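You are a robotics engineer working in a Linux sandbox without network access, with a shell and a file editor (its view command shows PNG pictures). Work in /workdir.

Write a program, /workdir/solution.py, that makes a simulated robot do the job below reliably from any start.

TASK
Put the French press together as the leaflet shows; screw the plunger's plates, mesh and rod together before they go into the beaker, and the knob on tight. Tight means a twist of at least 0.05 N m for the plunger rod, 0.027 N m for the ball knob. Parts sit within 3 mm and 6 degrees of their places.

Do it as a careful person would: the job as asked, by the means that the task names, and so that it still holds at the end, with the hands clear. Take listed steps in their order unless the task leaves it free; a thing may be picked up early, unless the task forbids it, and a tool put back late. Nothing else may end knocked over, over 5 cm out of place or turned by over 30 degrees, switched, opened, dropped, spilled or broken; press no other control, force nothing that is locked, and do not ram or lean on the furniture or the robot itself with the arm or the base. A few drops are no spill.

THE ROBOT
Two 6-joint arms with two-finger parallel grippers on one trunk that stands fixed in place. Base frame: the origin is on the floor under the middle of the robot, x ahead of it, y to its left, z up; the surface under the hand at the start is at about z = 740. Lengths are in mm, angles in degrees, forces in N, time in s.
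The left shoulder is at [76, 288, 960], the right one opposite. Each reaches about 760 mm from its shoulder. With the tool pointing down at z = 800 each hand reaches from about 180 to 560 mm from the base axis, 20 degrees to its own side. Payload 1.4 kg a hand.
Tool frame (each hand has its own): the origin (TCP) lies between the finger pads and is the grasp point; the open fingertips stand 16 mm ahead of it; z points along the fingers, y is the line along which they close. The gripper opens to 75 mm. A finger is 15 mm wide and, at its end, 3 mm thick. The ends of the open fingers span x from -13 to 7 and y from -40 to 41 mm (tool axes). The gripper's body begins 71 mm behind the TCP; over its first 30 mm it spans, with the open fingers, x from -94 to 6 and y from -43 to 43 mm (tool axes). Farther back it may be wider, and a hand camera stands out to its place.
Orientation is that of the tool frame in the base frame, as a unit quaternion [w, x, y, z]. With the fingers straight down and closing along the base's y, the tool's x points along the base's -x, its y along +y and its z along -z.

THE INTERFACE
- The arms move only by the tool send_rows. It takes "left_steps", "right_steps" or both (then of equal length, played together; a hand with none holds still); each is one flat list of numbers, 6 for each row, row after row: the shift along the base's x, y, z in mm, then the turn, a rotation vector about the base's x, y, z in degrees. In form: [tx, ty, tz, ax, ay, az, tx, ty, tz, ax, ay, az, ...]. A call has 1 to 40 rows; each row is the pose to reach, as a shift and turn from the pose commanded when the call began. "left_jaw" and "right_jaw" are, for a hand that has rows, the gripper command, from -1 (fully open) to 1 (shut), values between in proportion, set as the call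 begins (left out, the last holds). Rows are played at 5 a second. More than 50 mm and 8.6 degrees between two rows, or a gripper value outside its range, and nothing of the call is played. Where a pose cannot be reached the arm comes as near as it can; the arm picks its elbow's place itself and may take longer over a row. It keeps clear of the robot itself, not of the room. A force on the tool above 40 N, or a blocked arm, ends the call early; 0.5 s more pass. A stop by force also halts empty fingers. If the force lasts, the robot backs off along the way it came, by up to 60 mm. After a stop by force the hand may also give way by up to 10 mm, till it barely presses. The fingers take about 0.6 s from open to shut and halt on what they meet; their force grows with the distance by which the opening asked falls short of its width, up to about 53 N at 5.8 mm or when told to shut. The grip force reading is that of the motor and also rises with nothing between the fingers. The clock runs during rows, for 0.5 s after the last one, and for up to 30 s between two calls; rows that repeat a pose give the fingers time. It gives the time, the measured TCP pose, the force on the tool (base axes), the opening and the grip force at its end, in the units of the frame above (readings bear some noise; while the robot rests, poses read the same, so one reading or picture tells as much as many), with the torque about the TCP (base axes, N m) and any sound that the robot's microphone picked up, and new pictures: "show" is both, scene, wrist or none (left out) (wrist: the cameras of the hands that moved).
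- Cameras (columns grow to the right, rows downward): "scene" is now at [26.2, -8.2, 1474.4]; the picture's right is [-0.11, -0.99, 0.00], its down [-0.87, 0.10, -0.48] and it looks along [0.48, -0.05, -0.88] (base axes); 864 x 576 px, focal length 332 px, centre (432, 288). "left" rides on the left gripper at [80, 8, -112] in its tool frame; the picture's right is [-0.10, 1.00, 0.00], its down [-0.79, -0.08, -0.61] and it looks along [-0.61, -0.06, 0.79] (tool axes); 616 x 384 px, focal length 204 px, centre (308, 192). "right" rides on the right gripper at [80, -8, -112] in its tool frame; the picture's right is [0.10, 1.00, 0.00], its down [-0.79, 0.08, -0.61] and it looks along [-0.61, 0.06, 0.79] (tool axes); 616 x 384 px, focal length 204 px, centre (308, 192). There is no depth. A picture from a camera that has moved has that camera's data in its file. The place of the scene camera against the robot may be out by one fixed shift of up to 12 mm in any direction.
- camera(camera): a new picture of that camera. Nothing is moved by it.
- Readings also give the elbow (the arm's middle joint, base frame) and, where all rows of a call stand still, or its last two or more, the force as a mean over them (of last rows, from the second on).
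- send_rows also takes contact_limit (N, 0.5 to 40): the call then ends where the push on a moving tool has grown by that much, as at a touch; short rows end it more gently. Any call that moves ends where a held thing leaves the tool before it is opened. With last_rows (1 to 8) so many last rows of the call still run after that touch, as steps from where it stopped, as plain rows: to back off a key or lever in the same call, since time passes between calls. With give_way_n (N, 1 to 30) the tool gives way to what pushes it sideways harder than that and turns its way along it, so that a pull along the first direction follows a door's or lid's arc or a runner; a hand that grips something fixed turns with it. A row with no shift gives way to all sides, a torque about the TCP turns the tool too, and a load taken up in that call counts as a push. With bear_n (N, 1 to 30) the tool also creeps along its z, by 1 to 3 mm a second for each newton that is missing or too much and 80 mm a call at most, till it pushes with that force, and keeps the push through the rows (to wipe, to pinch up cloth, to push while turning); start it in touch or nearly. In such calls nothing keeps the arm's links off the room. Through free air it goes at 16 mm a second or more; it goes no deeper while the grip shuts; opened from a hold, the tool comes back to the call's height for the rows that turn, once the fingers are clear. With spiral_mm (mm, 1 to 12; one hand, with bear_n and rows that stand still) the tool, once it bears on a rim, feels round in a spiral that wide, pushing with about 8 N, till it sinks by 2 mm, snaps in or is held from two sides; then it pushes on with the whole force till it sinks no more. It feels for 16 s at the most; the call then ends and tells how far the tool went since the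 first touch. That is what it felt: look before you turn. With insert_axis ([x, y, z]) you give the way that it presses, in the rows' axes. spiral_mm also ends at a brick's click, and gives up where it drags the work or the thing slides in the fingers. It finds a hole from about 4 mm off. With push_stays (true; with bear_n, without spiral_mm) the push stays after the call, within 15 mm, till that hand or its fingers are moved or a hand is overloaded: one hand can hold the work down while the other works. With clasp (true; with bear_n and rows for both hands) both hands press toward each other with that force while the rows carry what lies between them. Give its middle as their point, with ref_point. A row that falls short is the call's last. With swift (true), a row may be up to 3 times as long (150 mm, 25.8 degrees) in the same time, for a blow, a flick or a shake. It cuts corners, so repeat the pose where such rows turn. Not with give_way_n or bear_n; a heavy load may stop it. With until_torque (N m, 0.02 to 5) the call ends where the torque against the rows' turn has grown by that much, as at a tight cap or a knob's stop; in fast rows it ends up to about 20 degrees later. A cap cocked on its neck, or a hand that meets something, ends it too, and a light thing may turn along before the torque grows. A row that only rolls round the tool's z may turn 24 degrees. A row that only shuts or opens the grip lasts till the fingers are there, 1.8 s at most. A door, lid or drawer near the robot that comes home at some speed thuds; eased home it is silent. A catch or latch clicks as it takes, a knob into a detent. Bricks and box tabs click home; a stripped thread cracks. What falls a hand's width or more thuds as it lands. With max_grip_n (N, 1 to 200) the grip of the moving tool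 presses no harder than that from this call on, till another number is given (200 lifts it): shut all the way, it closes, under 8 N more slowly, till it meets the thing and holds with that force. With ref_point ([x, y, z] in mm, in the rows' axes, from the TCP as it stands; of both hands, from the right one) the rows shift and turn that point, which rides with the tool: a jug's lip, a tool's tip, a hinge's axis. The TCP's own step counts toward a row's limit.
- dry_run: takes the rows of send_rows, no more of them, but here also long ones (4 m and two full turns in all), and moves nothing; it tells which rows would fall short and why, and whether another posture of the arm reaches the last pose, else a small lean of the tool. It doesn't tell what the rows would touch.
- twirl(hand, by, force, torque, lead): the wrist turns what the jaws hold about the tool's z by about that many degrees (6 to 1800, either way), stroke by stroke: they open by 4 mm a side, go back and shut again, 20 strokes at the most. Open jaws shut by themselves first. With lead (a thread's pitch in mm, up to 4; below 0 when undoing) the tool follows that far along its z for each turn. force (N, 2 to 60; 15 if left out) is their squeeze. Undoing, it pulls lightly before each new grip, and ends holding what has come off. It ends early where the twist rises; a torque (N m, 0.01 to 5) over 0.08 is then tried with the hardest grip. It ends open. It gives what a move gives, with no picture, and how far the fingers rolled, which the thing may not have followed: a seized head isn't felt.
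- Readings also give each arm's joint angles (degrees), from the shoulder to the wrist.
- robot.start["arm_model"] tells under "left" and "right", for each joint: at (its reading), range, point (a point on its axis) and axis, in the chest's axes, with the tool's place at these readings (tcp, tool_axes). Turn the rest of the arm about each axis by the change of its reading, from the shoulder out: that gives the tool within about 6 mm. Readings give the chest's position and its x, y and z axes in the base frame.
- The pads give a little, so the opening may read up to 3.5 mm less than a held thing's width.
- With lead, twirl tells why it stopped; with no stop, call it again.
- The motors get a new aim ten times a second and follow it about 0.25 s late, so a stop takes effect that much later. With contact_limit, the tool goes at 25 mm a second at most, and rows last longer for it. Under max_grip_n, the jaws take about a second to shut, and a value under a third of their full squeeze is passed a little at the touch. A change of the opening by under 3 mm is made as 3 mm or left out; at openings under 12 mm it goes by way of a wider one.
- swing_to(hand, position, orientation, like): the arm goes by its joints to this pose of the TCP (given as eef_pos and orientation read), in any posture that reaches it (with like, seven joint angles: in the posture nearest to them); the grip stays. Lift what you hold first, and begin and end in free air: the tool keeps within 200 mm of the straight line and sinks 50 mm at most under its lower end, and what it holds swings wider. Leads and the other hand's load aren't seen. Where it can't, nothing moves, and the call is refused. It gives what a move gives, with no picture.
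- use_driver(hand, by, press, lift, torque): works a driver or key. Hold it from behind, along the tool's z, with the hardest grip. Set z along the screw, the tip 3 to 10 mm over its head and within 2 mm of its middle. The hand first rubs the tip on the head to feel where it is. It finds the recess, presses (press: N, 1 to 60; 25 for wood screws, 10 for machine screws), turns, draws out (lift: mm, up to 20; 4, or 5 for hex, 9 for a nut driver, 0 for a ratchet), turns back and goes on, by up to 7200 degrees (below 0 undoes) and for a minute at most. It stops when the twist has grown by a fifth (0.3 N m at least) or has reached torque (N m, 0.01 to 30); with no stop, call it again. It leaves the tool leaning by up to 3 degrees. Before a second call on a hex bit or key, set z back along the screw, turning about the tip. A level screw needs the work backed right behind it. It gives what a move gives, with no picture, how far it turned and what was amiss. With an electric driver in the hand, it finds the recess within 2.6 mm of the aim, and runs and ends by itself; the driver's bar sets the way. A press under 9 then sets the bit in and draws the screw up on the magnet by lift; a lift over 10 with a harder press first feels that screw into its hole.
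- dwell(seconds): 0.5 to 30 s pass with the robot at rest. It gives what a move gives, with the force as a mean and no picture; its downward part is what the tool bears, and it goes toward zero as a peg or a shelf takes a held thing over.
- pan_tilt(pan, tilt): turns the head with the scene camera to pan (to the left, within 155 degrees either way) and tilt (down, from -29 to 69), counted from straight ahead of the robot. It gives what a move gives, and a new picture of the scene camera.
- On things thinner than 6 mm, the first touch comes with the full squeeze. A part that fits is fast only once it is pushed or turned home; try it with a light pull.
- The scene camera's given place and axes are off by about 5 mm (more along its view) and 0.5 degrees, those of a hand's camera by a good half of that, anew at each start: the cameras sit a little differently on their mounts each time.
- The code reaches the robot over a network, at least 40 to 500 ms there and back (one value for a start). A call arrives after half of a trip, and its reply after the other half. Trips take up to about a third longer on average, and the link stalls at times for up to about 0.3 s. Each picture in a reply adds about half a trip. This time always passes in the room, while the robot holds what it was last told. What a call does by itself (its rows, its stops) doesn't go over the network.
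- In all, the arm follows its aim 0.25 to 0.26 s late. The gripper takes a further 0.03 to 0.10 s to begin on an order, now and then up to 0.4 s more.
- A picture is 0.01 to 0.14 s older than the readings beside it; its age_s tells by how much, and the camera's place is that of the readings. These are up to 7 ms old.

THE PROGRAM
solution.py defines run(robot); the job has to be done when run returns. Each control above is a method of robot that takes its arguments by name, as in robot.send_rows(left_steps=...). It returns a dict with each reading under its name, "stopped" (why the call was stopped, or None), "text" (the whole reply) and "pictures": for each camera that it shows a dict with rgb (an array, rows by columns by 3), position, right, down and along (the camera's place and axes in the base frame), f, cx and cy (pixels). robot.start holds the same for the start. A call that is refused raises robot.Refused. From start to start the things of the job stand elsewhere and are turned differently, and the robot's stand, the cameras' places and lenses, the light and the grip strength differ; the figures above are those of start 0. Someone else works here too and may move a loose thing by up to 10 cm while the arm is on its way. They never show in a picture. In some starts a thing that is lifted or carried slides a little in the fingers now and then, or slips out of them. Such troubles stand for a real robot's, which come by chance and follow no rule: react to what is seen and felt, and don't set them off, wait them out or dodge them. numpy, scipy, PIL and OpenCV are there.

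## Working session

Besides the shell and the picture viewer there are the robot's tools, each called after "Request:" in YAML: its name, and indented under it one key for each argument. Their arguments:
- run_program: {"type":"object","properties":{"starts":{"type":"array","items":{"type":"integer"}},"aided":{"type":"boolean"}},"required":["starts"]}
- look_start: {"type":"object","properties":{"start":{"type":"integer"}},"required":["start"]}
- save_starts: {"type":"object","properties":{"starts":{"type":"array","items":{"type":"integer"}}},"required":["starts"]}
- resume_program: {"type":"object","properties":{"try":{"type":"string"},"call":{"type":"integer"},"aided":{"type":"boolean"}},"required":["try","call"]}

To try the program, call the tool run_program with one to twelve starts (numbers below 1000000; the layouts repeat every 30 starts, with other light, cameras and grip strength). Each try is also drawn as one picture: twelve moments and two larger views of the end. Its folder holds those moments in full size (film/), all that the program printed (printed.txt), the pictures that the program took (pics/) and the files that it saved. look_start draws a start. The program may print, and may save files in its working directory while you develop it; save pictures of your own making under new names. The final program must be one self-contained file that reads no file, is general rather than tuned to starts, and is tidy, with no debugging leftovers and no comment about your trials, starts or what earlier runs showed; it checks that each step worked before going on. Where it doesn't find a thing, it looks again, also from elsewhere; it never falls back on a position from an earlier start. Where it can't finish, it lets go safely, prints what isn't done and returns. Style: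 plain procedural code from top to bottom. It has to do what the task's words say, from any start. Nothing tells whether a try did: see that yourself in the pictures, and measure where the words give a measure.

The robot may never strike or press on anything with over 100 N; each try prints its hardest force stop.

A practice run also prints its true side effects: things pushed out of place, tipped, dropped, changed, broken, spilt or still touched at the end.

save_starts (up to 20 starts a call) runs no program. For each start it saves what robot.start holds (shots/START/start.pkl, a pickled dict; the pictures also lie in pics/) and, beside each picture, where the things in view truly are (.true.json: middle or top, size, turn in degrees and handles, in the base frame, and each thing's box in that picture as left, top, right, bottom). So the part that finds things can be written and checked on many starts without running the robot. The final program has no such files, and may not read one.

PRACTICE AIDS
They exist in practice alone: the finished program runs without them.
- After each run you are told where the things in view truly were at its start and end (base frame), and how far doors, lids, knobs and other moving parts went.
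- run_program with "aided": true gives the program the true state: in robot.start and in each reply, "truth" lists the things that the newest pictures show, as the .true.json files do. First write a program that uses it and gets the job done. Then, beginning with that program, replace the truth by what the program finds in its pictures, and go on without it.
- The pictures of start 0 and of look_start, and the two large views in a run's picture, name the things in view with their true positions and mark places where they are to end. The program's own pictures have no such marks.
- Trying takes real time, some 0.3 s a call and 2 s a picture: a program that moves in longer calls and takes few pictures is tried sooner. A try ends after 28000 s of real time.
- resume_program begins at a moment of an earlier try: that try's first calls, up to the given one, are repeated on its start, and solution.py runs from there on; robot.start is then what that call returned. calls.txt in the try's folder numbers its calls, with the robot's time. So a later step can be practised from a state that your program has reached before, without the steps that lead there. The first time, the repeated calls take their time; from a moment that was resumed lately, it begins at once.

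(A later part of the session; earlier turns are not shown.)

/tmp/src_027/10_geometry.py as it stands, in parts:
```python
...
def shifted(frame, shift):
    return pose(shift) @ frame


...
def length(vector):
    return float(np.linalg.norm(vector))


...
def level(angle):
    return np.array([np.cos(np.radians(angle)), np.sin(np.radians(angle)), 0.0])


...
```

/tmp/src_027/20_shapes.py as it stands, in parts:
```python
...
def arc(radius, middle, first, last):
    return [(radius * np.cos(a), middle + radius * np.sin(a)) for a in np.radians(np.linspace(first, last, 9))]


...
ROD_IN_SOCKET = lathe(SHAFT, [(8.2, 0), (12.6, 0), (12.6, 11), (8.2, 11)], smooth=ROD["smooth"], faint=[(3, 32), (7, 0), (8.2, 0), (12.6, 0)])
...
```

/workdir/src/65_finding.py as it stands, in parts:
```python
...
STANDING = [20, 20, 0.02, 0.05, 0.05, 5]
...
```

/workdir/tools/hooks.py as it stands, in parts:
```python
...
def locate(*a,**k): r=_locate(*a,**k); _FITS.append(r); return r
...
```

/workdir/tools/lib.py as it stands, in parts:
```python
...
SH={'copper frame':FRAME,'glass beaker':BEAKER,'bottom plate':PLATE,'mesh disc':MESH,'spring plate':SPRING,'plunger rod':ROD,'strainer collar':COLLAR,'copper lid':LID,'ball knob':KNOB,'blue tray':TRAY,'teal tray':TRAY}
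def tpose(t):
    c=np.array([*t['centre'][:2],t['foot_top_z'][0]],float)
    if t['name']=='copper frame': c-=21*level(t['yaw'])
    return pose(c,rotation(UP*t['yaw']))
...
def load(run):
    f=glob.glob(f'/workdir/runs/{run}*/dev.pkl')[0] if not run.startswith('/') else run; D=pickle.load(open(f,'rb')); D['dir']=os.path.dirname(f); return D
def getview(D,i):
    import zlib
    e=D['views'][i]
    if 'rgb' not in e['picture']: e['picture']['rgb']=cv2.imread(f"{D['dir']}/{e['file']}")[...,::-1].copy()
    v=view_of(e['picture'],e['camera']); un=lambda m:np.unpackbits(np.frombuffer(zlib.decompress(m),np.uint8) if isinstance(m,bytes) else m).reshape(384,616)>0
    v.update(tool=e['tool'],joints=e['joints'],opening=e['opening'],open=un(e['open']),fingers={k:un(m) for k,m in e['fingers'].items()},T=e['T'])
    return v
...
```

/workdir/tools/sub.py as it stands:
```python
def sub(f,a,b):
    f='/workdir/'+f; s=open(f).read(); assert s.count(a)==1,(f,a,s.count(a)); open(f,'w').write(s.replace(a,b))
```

View /workdir/view/a.png

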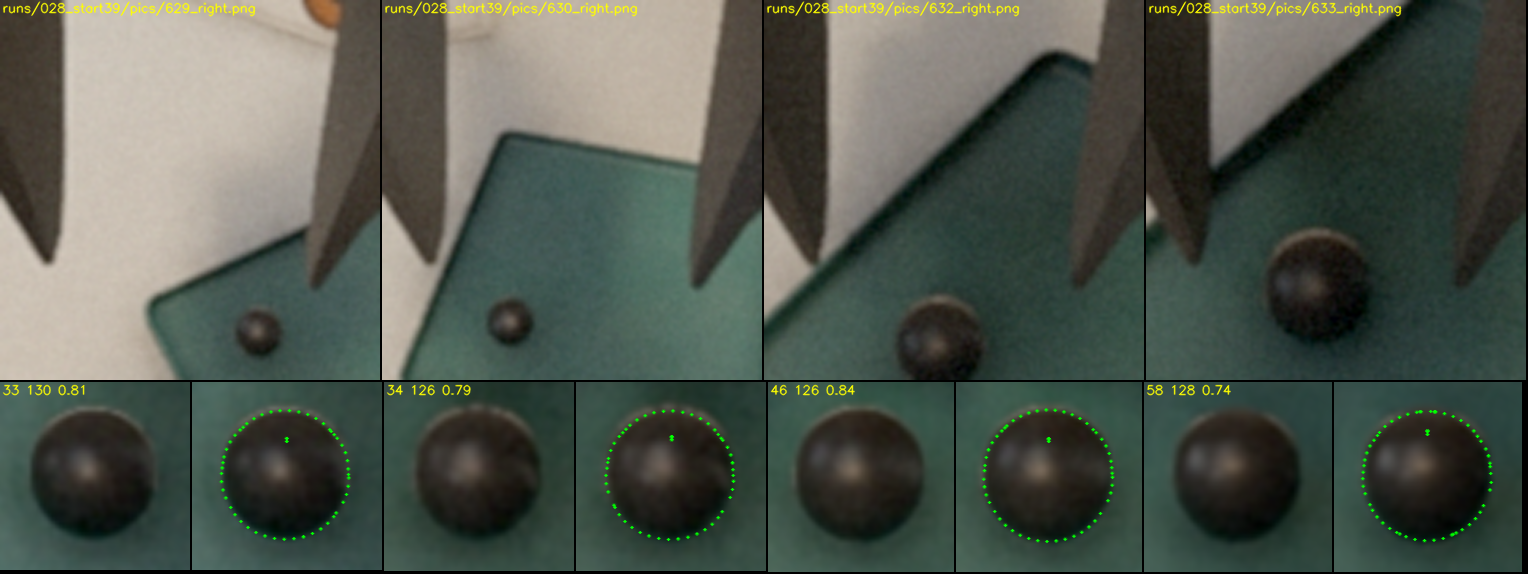

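```bash
cd /workdir; python3 - <<'E'
exec(open('tools/sub.py').read())
sub('src/20_shapes.py',"(radius * np.cos(a), middle + radius * np.sin(a))","(round(radius * np.cos(a), 3), middle + radius * np.sin(a))")
E
cat > /tmp/abs.py <<'E'
exec(open('/workdir/tools/lib.py').read())
import collections
rng=np.random.default_rng(0); P=collections.defaultdict(list); A=collections.defaultdict(list)
for run in sorted(glob.glob('/workdir/runs/02[78]*'))[int(sys.argv[1])::2]:
    try: D=load(os.path.basename(run))
    except Exception: continue
    cnt=collections.Counter()
    for i,e in enumerate(D['views']):
        if any(f[2] for f in e['fits']): continue
        for n,fr,held,m,c,ok in e['fits']:
            t=tpose(e['T'][n])
            if length((t-fr)[:2,3])>12: continue
            P[n].append(m); cnt[n]+=1
            if cnt[n]<=3:
                v=getview(D,i); sh=ROD_IN_SOCKET if n=='plunger rod' else SH[n]
                others=[tpose(x)[:2,3] for k,x in e['T'].items() if k in SH and 'tray' not in k]
                for _ in range(20):
                    f=shifted(fr,level(rng.uniform(0,360))*rng.uniform(35,75))
                    if min(length(f[:2,3]-o) for o in others)>32: break
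                r=locate(v,sh,f,16 if cnt[n]==1 else 4,STANDING); A[n].append(r[1] if r[2]>0.6*c else 0)
pickle.dump((P,A),open('/tmp/abs%s.pkl'%sys.argv[1],'wb'))
E
python3 /tmp/abs.py 0 & python3 /tmp/abs.py 1; wait; python3 - <<'E'
import pickle,numpy as np
a,b=[pickle.load(open(f'/tmp/abs{i}.pkl','rb')) for i in (0,1)]
for n in a[0]:
    p=np.array(a[0][n]+b[0][n]); q=np.array(a[1][n]+b[1][n]); print(f'{n:16}',len(p),'present',np.percentile(p,[0,2,10,50]).round(2),'absent',np.percentile(q,[50,90,97,100]).round(2))
E
```

```text
copper frame     132 present [0.36 0.45 0.52 0.63] absent [0.15 0.21 0.23 0.27]
glass beaker     69 present [0.36 0.36 0.42 0.54] absent [0.15 0.21 0.24 0.27]
mesh disc        94 present [0.54 0.59 0.67 0.82] absent [0.15 0.26 0.32 0.39]
spring plate     456 present [0.4  0.75 0.91 0.97] absent [0.16 0.25 0.32 0.33]
plunger rod      123 present [0.52 0.54 0.6  0.74] absent [0.13 0.23 0.28 0.36]
strainer collar  67 present [0.32 0.36 0.48 0.67] absent [0.12 0.16 0.2  0.21]
copper lid       281 present [0.48 0.55 0.63 0.79] absent [0.14 0.26 0.29 0.37]
ball knob        46 present [0.49 0.52 0.58 0.78] absent [0.11 0.23 0.43 0.47]
```

```bash
cd /workdir && ls && wc -l src/*.py
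```

```text
exp
pics
runs
shots
solution.py
src
start0
tools
view
   79 src/10_geometry.py
  123 src/20_shapes.py
  140 src/30_vision.py
  104 src/40_arm.py
  188 src/50_motion.py
  113 src/60_survey.py
  150 src/65_finding.py
  291 src/70_skills.py
  194 src/80_job.py
   56 src/90_run.py
 1438 total
```

```bash
cd /workdir && cat src/00*.py src/10*.py src/20*.py 2>/dev/null
```

```text
import cv2
import numpy as np
from scipy.optimize import least_squares
from scipy.spatial.transform import Rotation

UP = np.array([0.0, 0.0, 1.0])
TABLE = 740.0


class Mishap(Exception):
    """Something went wrong in a step."""


# ---------------------------------------------------------------- poses (4 x 4, mm and degrees)

def rotation(turn):
    return cv2.Rodrigues(np.radians(np.asarray(turn, float)))[0]


def turn_of(matrix):
    return Rotation.from_matrix(matrix[:3, :3]).as_rotvec(degrees=True)


def pose(place=(0, 0, 0), axes=np.eye(3)):
    result = np.eye(4)
    result[:3, :3], result[:3, 3] = axes, place
    return result


def inverse(frame):
    return pose(-frame[:3, :3].T @ frame[:3, 3], frame[:3, :3].T)


def carry(frame, points):
    return np.asarray(points, float) @ frame[:3, :3].T + frame[:3, 3]


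def shifted(frame, shift):
    return pose(shift) @ frame


def turned(frame, turn, about):
    axes = rotation(turn)
    return pose(about - axes @ about, axes) @ frame


def unit(vectors):
    return vectors / (np.linalg.norm(vectors, axis=-1, keepdims=True) + 1e-12)


def length(vector):
    return float(np.linalg.norm(vector))


def heading(vector):
    return float(np.degrees(np.arctan2(vector[1], vector[0])))


def level(angle):
    return np.array([np.cos(np.radians(angle)), np.sin(np.radians(angle)), 0.0])


def wrapped(angle, period=360):
    return (angle + period / 2) % period - period / 2


def tool_axes(yaw, pitch=0.0):
    """Fingers down, then swung forward by pitch toward the heading yaw."""
    return rotation(UP * yaw) @ rotation([0, -pitch, 0]) @ np.diag([-1.0, 1.0, -1.0])


def righting(axis):
    """The turn that makes this axis upright."""
    return unit(np.cross(axis, UP)) * lean(axis)


def lean(axis):
    return float(np.degrees(np.arccos(np.clip(axis[2], -1, 1))))


# ---------------------------------------------------------------- the shapes of the things

def lathe(*sections, smooth=(), faint=(), holes=(0, 0, 0, 0), clear=False):
    """A round thing from its half sections: (radius, height) corners, anticlockwise.

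    Smooth corners show only in its outline, faint ones not at all; a clear thing hides nothing.
    holes: their number, their ring's radius, their own radius and their height."""
    solid = np.zeros((700, 200), np.uint8)
    sections = [np.array(section, float) for section in sections]
    for section in sections:
        cv2.fillPoly(solid, [np.round(section * 4).astype(np.int32)], 1)
    solid = cv2.erode(solid, np.ones((3, 3), np.uint8)) * (not clear)
    corners = np.vstack(sections)
    return dict(sections=sections, solid=solid, smooth=smooth, faint=faint, holes=holes,
                radius=corners[:, 0].max(), height=corners[:, 1].max())


def arc(radius, middle, first, last):
    return [(round(radius * np.cos(a), 3), middle + radius * np.sin(a)) for a in np.radians(np.linspace(first, last, 9))]


DOME = [(25, 20.6), (20, 23), (15, 25), (10, 26.3)]
BALL = arc(13.65, 12.3, -58, 90)
FRAME = lathe([(0, 0), (37, 0), (34, 10), (34, 28), (33, 28), (30.8, 26.3), (30.8, 10), (0, 10)],
              [(30.8, 79.5), (34, 79.5), (34, 98), (33, 98), (30.8, 96.3)], smooth=[(33, 28), (33, 98)])
BEAKER = lathe([(0, 0), (30, 0), (30, 125), (0, 125)], [(0, 3), (27, 3)], clear=True)
PLATE = lathe([(0, 0), (25, 0), (25, 10), (3, 10), (3, 28), (1.8, 30), (0, 30)],
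              smooth=[(3, 10), (3, 28), (1.8, 30)], faint=[(25, 0)], holes=(6, 15.5, 4.05, 10))
MESH = lathe([(3.8, 2), (6, 0), (23, 0), (25.6, 1.2), (23, 2.2)], faint=[(6, 0), (23, 0), (23, 2.2)])
SPRING = lathe([(3.5, 6), (6, 0), (26, 0), (21.5, 6)], faint=[(6, 0), (26, 0), (21.5, 6)], holes=(10, 14.4, 2.4, 6))
SHAFT = [(0, 0), (7, 0), (7, 27.5), (3, 32), (3, 115), (3, 146), (3, 153), (1.6, 155), (0, 155)]
ROD = lathe(SHAFT, smooth=[(3, 115), (3, 153), (1.6, 155)], faint=[(3, 32)])
ROD_IN_SOCKET = lathe(SHAFT, [(8.2, 0), (12.6, 0), (12.6, 11), (8.2, 11)], smooth=ROD["smooth"], faint=[(3, 32), (7, 0), (8.2, 0), (12.6, 0)])
PLUNGER = dict(ROD, holes=(10, 14.4, 2.4, 0))  # the rod with the spring plate's holes at its foot
COLLAR = lathe([(21, 0), (26, 0), (26, 16.5), (29.75, 16.5), (29.75, 25), (22.5, 25), (21, 23.6)], smooth=[(22.5, 25)])
LID = lathe([(3.4, 27), (3.4, 0), (20, 0), (20, 7), (29.7, 7), (29.7, 16), *DOME], smooth=DOME)
KNOB = lathe([(0, 1), *BALL], smooth=BALL)
TRAY = dict(radius=137.0, height=14.0)
HANDLE = np.array([[38, 0, 90], [60, 0, 90], [73, 0, 79], [73, 0, 33], [60, 0, 22], [38, 0, 22]], float)  # its middle line

# The left hand's open fingers in its tool frame; the right hand is its mirror image.
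FINGER_EDGES = np.array([[[-9.3, -37.5, 9.4], [-37.4, -37.5, -30.3]], [[-6.3, 37.5, 16.4], [-36.2, 37.5, -30.7]],
                         [[5.0, -42.2, 10.2], [5.0, -44.8, -3.8]], [[5.0, -45.9, -10.3], [5.0, -55.8, -33.9]],
                         [[5.0, 41.1, 13.1], [5.0, 44.3, -4.1]], [[5.0, 45.8, -11.4], [5.0, 58.6, -42.0]]])
FINGER_CORNERS = np.array([[5, 0, 18], [5, 4, 18], [-6, 0, 17], [-50, 0, -50], [5, 23, -45], [5, 26, -66], [5, 0, -66]], float)
FINGERTIP = np.array([0.0, 0.0, 16.3])
PALM_CORNERS = np.array([[5, 62, -58], [5, -64, -58], [-8, 62, -110], [-8, -62, -110]], float)


def tray_edges(eye):
    """Points and directions on the outline of a tray, whose rim is rounded, as seen from eye."""
    along, rounding = np.arange(-86.0, 87, 4)[:, None], 4.7
    points, directions = [], []
    for side in (0, 90, 180, 270):
        outward, beyond = level(side), eye @ level(side) - 100
        middle = (100 - rounding) * outward + UP * (rounding if beyond > 0 else TRAY["height"] - rounding)
        points.append(middle + rounding * unit(eye[2] * outward - beyond * UP) + along * level(side + 90))
        directions.append(np.tile(level(side + 90), (len(along), 1)))
    return np.vstack(points), np.vstack(directions)


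def circle(radius, spacing):
    """Points on a level circle, and its directions there."""
    angles = np.linspace(0, 2 * np.pi, max(8, int(2 * np.pi * radius / spacing)), endpoint=False)
    spokes = np.c_[np.cos(angles), np.sin(angles), 0 * angles]
    return radius * spokes, np.cross(UP, spokes)


def round_edges(shape, eye, spacing):
    """Points and directions on the creases and the outline of a round thing, as seen from eye."""
    edges = []
    eye_radius, eye_angle = length(eye[:2]), np.arctan2(eye[1], eye[0])
    for section in shape["sections"]:
        sides = np.roll(section, -1, 0) - section
        for k, (radius, height) in enumerate(section):
            if (radius, height) in shape["faint"]:
                continue
            grazing = [(sides[j, 1] * radius + sides[j, 0] * (eye[2] - height), sides[j, 1]) for j in (k - 1, k)]
            if radius > 0:
                points, directions = circle(radius, spacing)
                before, after = (b * points @ eye / radius > a for a, b in grazing)
                shown = (before != after) | ((radius, height) not in shape["smooth"])
                edges.append((points[shown] + UP * height, directions[shown]))
            (a, b), following = grazing[1], tuple(section[(k + 1) % len(section)])
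            if abs(a) < abs(b) * eye_radius and radius + following[0] > 0 and following not in shape["faint"]:
                count = max(1, round(length(sides[k]) / spacing))
                line = section[k] + (np.arange(count)[:, None] + 0.5) / count * sides[k]
                for angle in eye_angle + np.arccos(a / b / eye_radius) * np.array([1, -1]):
                    spread = np.array([[np.cos(angle), np.sin(angle), 0], UP])
                    edges.append((line @ spread, np.tile(unit(sides[k]) @ spread, (count, 1))))
    count, ring, radius, height = shape["holes"]
    for k in range(count):
        points, directions = circle(radius, spacing)
        edges.append((points + ring * level(360 * k / count) + UP * height, directions))
    return [np.vstack(column) for column in zip(*edges)]


def hides(shape, frame, points, eye):
    """Which points this round thing hides from eye."""
    back = inverse(frame)
    points, eye = carry(back, points), carry(back, eye)
    rays = points[:, None] + unit(eye - points)[:, None] * np.arange(1.0, 200, 1.5)[:, None]
    radius, height = np.hypot(rays[..., 0], rays[..., 1]) * 4, rays[..., 2] * 4
    rows, columns = shape["solid"].shape
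    cells = shape["solid"][np.clip(height + 0.5, 0, rows - 1).astype(int), np.clip(radius + 0.5, 0, columns - 1).astype(int)]
    return (cells * (height > 0)).any(1)


def edges_of(shape, frame, view, others=()):
    """The edges of a thing that nothing else of the job hides, in its own axes."""
    eye = view["camera"][:3, 3]
    own_eye = carry(inverse(frame), eye)
    if shape is TRAY:
        return tray_edges(own_eye)
    if "points" in shape:
        return shape["points"], shape["directions"]
    points, directions = round_edges(shape, own_eye, 2.5 * length(own_eye - UP * shape["height"] / 2) / view["f"])
    seen = np.ones(len(points), bool)
    for other, other_frame in [(shape, frame), *others]:
        seen &= ~hides(other, other_frame, carry(frame, points), eye)
    return points[seen], directions[seen]
```

```bash
cd /workdir && cat src/30*.py src/40*.py
```

```text
# ---------------------------------------------------------------- fitting shapes to pictures

TINT = 1.5  # how much more a change of colour counts for an edge than one of brightness


def camera_of(picture):
    return pose(picture["position"], np.array([picture["right"], picture["down"], picture["along"]], float).T)


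def view_of(picture, camera):
    """A picture with its camera's pose and a map of the directions of its edges."""
    image = cv2.GaussianBlur(np.asarray(picture["rgb"], np.float32), (0, 0), 0.7)
    tinted = image + TINT * (image - image.mean(2, keepdims=True))
    smooth = cv2.GaussianBlur(tinted, (0, 0), 0.7)
    slope = (cv2.Sobel(smooth, -1, 1, 0) + 1j * cv2.Sobel(smooth, -1, 0, 1)) / 8
    power = (np.abs(slope) ** 2).sum(2)
    grain = float(np.percentile(power, 35)) + 0.1
    field = (slope ** 2).sum(2) / (power + 8 * grain + 1.5)
    return dict(image=image, tinted=tinted, field=field, grain=grain ** 0.5, camera=camera, f=picture["f"],
                centre=np.array([picture["cx"], picture["cy"]]) - 0.5, open=np.ones(image.shape[:2], bool))


def project(view, points):
    local = carry(inverse(view["camera"]), points)
    return local[..., :2] / np.maximum(local[..., 2:], 1.0) * view["f"] + view["centre"]


def pixel_values(layer, pixels):
    """The layer at these pixels, and zero outside it."""
    x, y = np.moveaxis(np.round(pixels).astype(int), -1, 0)
    inside = (x > 2) & (y > 2) & (x < layer.shape[1] - 3) & (y < layer.shape[0] - 3)
    return layer[y * inside, x * inside] * inside


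def colours_at(image, pixels):
    flat = np.asarray(pixels, np.float32).reshape(len(pixels), -1, 2)
    return cv2.remap(image, flat, None, cv2.INTER_CUBIC, borderMode=cv2.BORDER_REPLICATE).reshape(*pixels.shape[:-1], 3)


def in_sight(view, points, pixels):
    """Which points are in the picture and not behind the hand's own fingers."""
    seen = pixel_values(view["open"], pixels)
    if "fingers" in view:
        across = carry(inverse(view["tool"]), points)[..., 1]
        eye = carry(inverse(view["tool"]), view["camera"][:3, 3])[1]
        for side, mask in view["fingers"].items():
            behind = np.maximum(side * across, side * eye) > view["opening"] / 2 - 1
            seen &= ~(behind & pixel_values(mask, pixels))
    return seen


def edge_lines(view, frame, points, directions):
    """The pixels of a thing's edge points, the normals of the edges there, and which are in sight."""
    placed = carry(frame, points)
    pixels = project(view, placed)
    along = unit(project(view, carry(frame, points + 0.1 * directions)) - pixels)
    return placed, pixels, along[:, ::-1] * [-1, 1], in_sight(view, placed, pixels)


def nearest_edges(view, pixels, normals, window):
    """How far along its normal the picture's edge lies from each pixel, and how plain it is."""
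    steps = np.arange(-window - 1, window + 1.01, 0.5)
    along = normals[:, ::-1] * [-1, 1]
    grid = (pixels[:, None, None] + normals[:, None, None] * steps[:, None, None]
            + along[:, None, None] * np.array([-1.0, 0, 1])[:, None])
    profile = colours_at(view["tinted"], grid).mean(2)
    slope = np.linalg.norm(profile[:, 2:] - profile[:, :-2], axis=2)
    middle, steps = slope[:, 1:-1], steps[2:-2]
    peaks = (middle >= slope[:, :-2]) & (middle > slope[:, 2:])
    merit = peaks * np.sqrt(np.maximum(middle - view["grain"], 0)) * np.exp(-0.5 * (steps / (0.7 * window)) ** 2)
    rows, best = np.arange(len(pixels)), merit.argmax(1)
    before, top, after = slope[rows, best], slope[rows, best + 1], slope[rows, best + 2]
    offsets = steps[best] + np.clip(0.25 * (after - before) / (2 * top - before - after + 1e-6), -0.5, 0.5)
    return offsets, (merit[rows, best] > 0) * top ** 2 / (top ** 2 + (4 * view["grain"] + 1) ** 2)


def fit(view, shape, frame, play, others=(), windows=(3, 2, 1.5, 1.5), expected=None, pivot=(0, 0, 0)):
    """Move a thing's pose till its edges lie on the picture's.

    play tells how far it may differ from the expected pose: three shifts, and three turns about its point pivot.
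    Gives the pose, the share of edge points that match, and their number."""
    expected = frame if expected is None else expected
    stiffness = 1 / np.maximum(np.asarray(play, float), 1e-3) ** 2
    for window in windows:
        points, directions = edges_of(shape, frame, view, others)
        if len(points) < 10:
            return frame, 0.0, 0
        _, pixels, normals, seen = edge_lines(view, frame, points, directions)
        if seen.sum() < 10:
            return frame, 0.0, 0
        points, pixels, normals = points[seen], pixels[seen], normals[seen]
        offsets, plain = nearest_edges(view, pixels, normals, window)
        targets = pixels + normals * offsets[:, None]
        for spread in (window / 2, window / 3, window / 4):
            placed, about = carry(frame, points), carry(frame, pivot)
            pixels = project(view, placed)
            misses = np.sum((targets - pixels) * normals, 1)
            pull = np.stack([np.sum((project(view, placed + 0.01 * e) - pixels) * normals, 1) for e in np.eye(3)], 1) * 100
            slopes = np.c_[pull, np.radians(np.cross(placed - about, pull))]
            weights = plain / (1 + (misses / spread) ** 2) ** 2
            astray = np.r_[about - carry(expected, pivot), turn_of(frame @ inverse(expected))]
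            step = np.linalg.solve(slopes.T * weights @ slopes + np.diag(stiffness), slopes.T @ (weights * misses) - stiffness * astray)
            frame = shifted(turned(frame, step[3:], about), step[:3])
    return frame, float(np.mean(plain * (np.abs(misses) < 0.7))), len(points)


def search(view, shape, frame, reach, others=(), axes=np.eye(3)[:2], count=4):
    """The likeliest poses of a thing among those shifted by up to reach along the two axes, and spun."""
    pixel = length(carry(frame, UP * shape["height"] / 2) - view["camera"][:3, 3]) / view["f"]
    tiles = int(np.ceil(reach / 25))
    half = reach / tiles
    line = np.linspace(-half, half, 2 * int(half / pixel / 1.2 + 1) + 1)
    grid = np.stack(np.meshgrid(line, line), -1).reshape(-1, 2) @ axes
    holes = shape.get("holes", [0])[0]
    spins = np.arange(0, 360 / holes, 6) if holes else [0]
    found = []
    for i, j, spin in np.ndindex(tiles, tiles, len(spins)):
        tile = shifted(frame, (half * (2 * np.array([i, j]) + 1) - reach) @ axes) @ pose(axes=rotation(UP * spins[spin]))
        points, directions = edges_of(shape, tile, view, others)
        stride = len(points) // 120 + 1
        placed, _, normals, _ = edge_lines(view, tile, points[::stride], directions[::stride])
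        placed = placed + grid[:, None]
        pixels = project(view, placed)
        seen = in_sight(view, placed, pixels)
        match = (pixel_values(view["field"], pixels) * (normals[:, 0] - 1j * normals[:, 1]) ** 2).real
        scores = (match * seen).sum(1) / (0.5 * seen.sum(1) + 0.5 * seen.shape[1] + 1)
        for _ in range(count):
            best = scores.argmax()
            found.append((scores[best], shifted(tile, grid[best])))
            scores[np.linalg.norm(grid - grid[best], axis=1) < 2.5 * pixel] = -1
    return [candidate for _, candidate in sorted(found, key=lambda item: -item[0])[:count]]


def locate(view, shape, frame, reach, play, others=(), axes=np.eye(3)[:2]):
    """Search for a thing near a pose and fit it. Gives what fit gives."""
    fits = [fit(view, shape, candidate, play, others) for candidate in search(view, shape, frame, reach, others, axes)]
    most = max(result[2] for result in fits) + 1
    return max(fits, key=lambda result: result[1] * (1 + result[2] / most))


# ---------------------------------------------------------------- the arms: readings and true poses

JOINTS = [0, 1, 3, 4, 5, 6]
SAG = np.array([0, 0.06, 0.05, 0.5, 1.7, 0])  # degrees that a joint bends unread for each N m
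SOFTNESS = np.array([0.72, 0.72, 0.72, 1.43, 5.7, 5.7]) + SAG  # and that it stays behind its aim in all


def new_arm(robot, side):
    """All that is known about one arm."""
    start, model = robot.start, robot.start["arm_model"][side]
    arm = dict(robot=robot, side=side, sign=1 if side == "left" else -1, offsets=np.zeros(6), stand=np.eye(4), mount=np.eye(4),
               sightings=[], touches=[], load=None,
               chest=pose(start["chest position"], np.array(start["chest axes"], float).T),
               tool=pose(model["tcp"], Rotation.from_matrix(np.array(model["tool_axes"]).T).as_matrix()),
               points=np.array(model["point"], float)[JOINTS], axes=unit(np.array(model["axis"], float)[JOINTS]),
               at=np.array(model["at"], float)[JOINTS], limits=np.array(model["range"], float)[JOINTS])
    arm["shoulder"] = carry(arm["chest"], arm["points"][0])
    take_reading(arm, start)
    arm["aim"] = arm["joints"]
    arm["given_mount"] = inverse(chain(arm, arm["joints"])[0]) @ camera_of(start["pictures"][side])
    return arm


def chain(arm, joints):
    """The tool's pose at these joint angles, and a point on each joint's axis with its direction."""
    frame, points, axes = arm["chest"], [], []
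    for point, axis, angle in zip(arm["points"], arm["axes"], joints - arm["at"]):
        points.append(carry(frame, point))
        axes.append(frame[:3, :3] @ axis)
        frame = frame @ turned(np.eye(4), axis * angle, point)
    return frame @ arm["tool"], np.array(points), np.array(axes)


def true_chain(arm, joints):
    """The same with the errors of the arm's stand, its joints' offsets and their sag under its weight."""
    tool, points, axes = chain(arm, joints)
    masses = [(1, 1.3, points[1:3].mean(0)), (2, 0.9, points[2:4].mean(0)), (3, 0.45, points[3:5].mean(0)),
              (4, 0.35, points[5]), (5, 0.8, carry(tool, [-35, 0, -95]))]
    torques = sum((np.arange(6) <= last) * np.sum(np.cross(place - points, -0.00981 * mass * UP) * axes, 1)
                  for last, mass, place in masses)
    tool, points, axes = chain(arm, joints + arm["offsets"] + SAG * torques)
    return arm["stand"] @ tool, carry(arm["stand"], points), axes @ arm["stand"][:3, :3].T


def solve(arm, goal, joints, model=true_chain):
    """Joint readings near the given ones that bring the tool to goal, and by how much they miss it."""
    for _ in range(25):
        tool, points, axes = model(arm, joints)
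        miss = np.r_[goal[:3, 3] - tool[:3, 3], 5 * turn_of(goal @ inverse(tool))]
        if length(miss) < 0.02:
            break
        slopes = np.c_[np.radians(np.cross(axes, tool[:3, 3] - points)), 5 * axes].T
        step = np.linalg.solve(slopes.T @ slopes + 0.01 * np.eye(6), slopes.T @ miss)
        joints = np.clip(joints + step * min(1, 25 / np.abs(step).max()), *arm["limits"].T)
    return joints, length(miss)


def take_reading(arm, reply):
    side = arm["side"]
    w, x, y, z = reply[side + "_orientation"]
    read = pose(reply[side + "_eef_pos"], Rotation.from_quat([x, y, z, w]).as_matrix())
    arm["joints"] = solve(arm, read, np.array(reply[side + "_joint angles"], float)[JOINTS], chain)[0]
    arm["opening"] = reply[side + "_opening"]
    arm["force"] = np.array(reply[side + "_contact_force"], float)


def tool_pose(arm):
    return true_chain(arm, arm["joints"])[0]


def place_view(arm, view):
    view["tool"] = true_chain(arm, view["joints"])[0]
    view["camera"] = view["tool"] @ arm["mount"] @ arm["given_mount"]
    return view


def hand_view(arm, picture):
    """A hand camera's picture, with the true pose of the camera and the places of the fingers in it."""
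    joints = solve(arm, camera_of(picture) @ inverse(arm["given_mount"]), arm["joints"], chain)[0]
    view = place_view(arm, dict(view_of(picture, None), picture=picture, joints=joints, opening=arm["opening"]))

    def covered(corners):
        mask = np.zeros(view["open"].shape, np.uint8)
        cv2.fillConvexPoly(mask, cv2.convexHull(project(view, carry(view["tool"], corners)).round().astype(np.int32)), 1)
        return cv2.dilate(mask, np.ones((5, 5), np.uint8)) > 0

    view["open"] = ~covered(PALM_CORNERS)
    view["fingers"] = {side: covered((FINGER_CORNERS + [0, arm["opening"] / 2, 0]) * [1, side, 1]) for side in (-1, 1)}
    return view


def fit_mount(arm, picture):
    """How the camera truly sits on the hand, from the open fingers in its picture; and how well they match."""
    ends = (FINGER_EDGES + np.sign(FINGER_EDGES) * [0, (arm["opening"] - 75) / 2, 0]) * [1, arm["sign"], 1]
    lines = [np.linspace(a, b, int(length(b - a) / 2)) for a, b in ends]
    shape = dict(points=np.vstack(lines), directions=unit(np.vstack([np.gradient(line, axis=0) for line in lines])), height=0)
    view = view_of(picture, arm["given_mount"])
    across, along = view["camera"][:3, :2].T, view["camera"][:3, 2]
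    play = [4, 4, 4, 0.2, 0.2, 0.2]
    fits = [locate(view, shape, pose(along * depth), 8, play, axes=across) for depth in (-8, -4, 0, 4, 8)]
    frame, match, _ = fit(view, shape, max(fits, key=lambda result: result[1])[0], play, expected=np.eye(4))
    return inverse(frame), match
```

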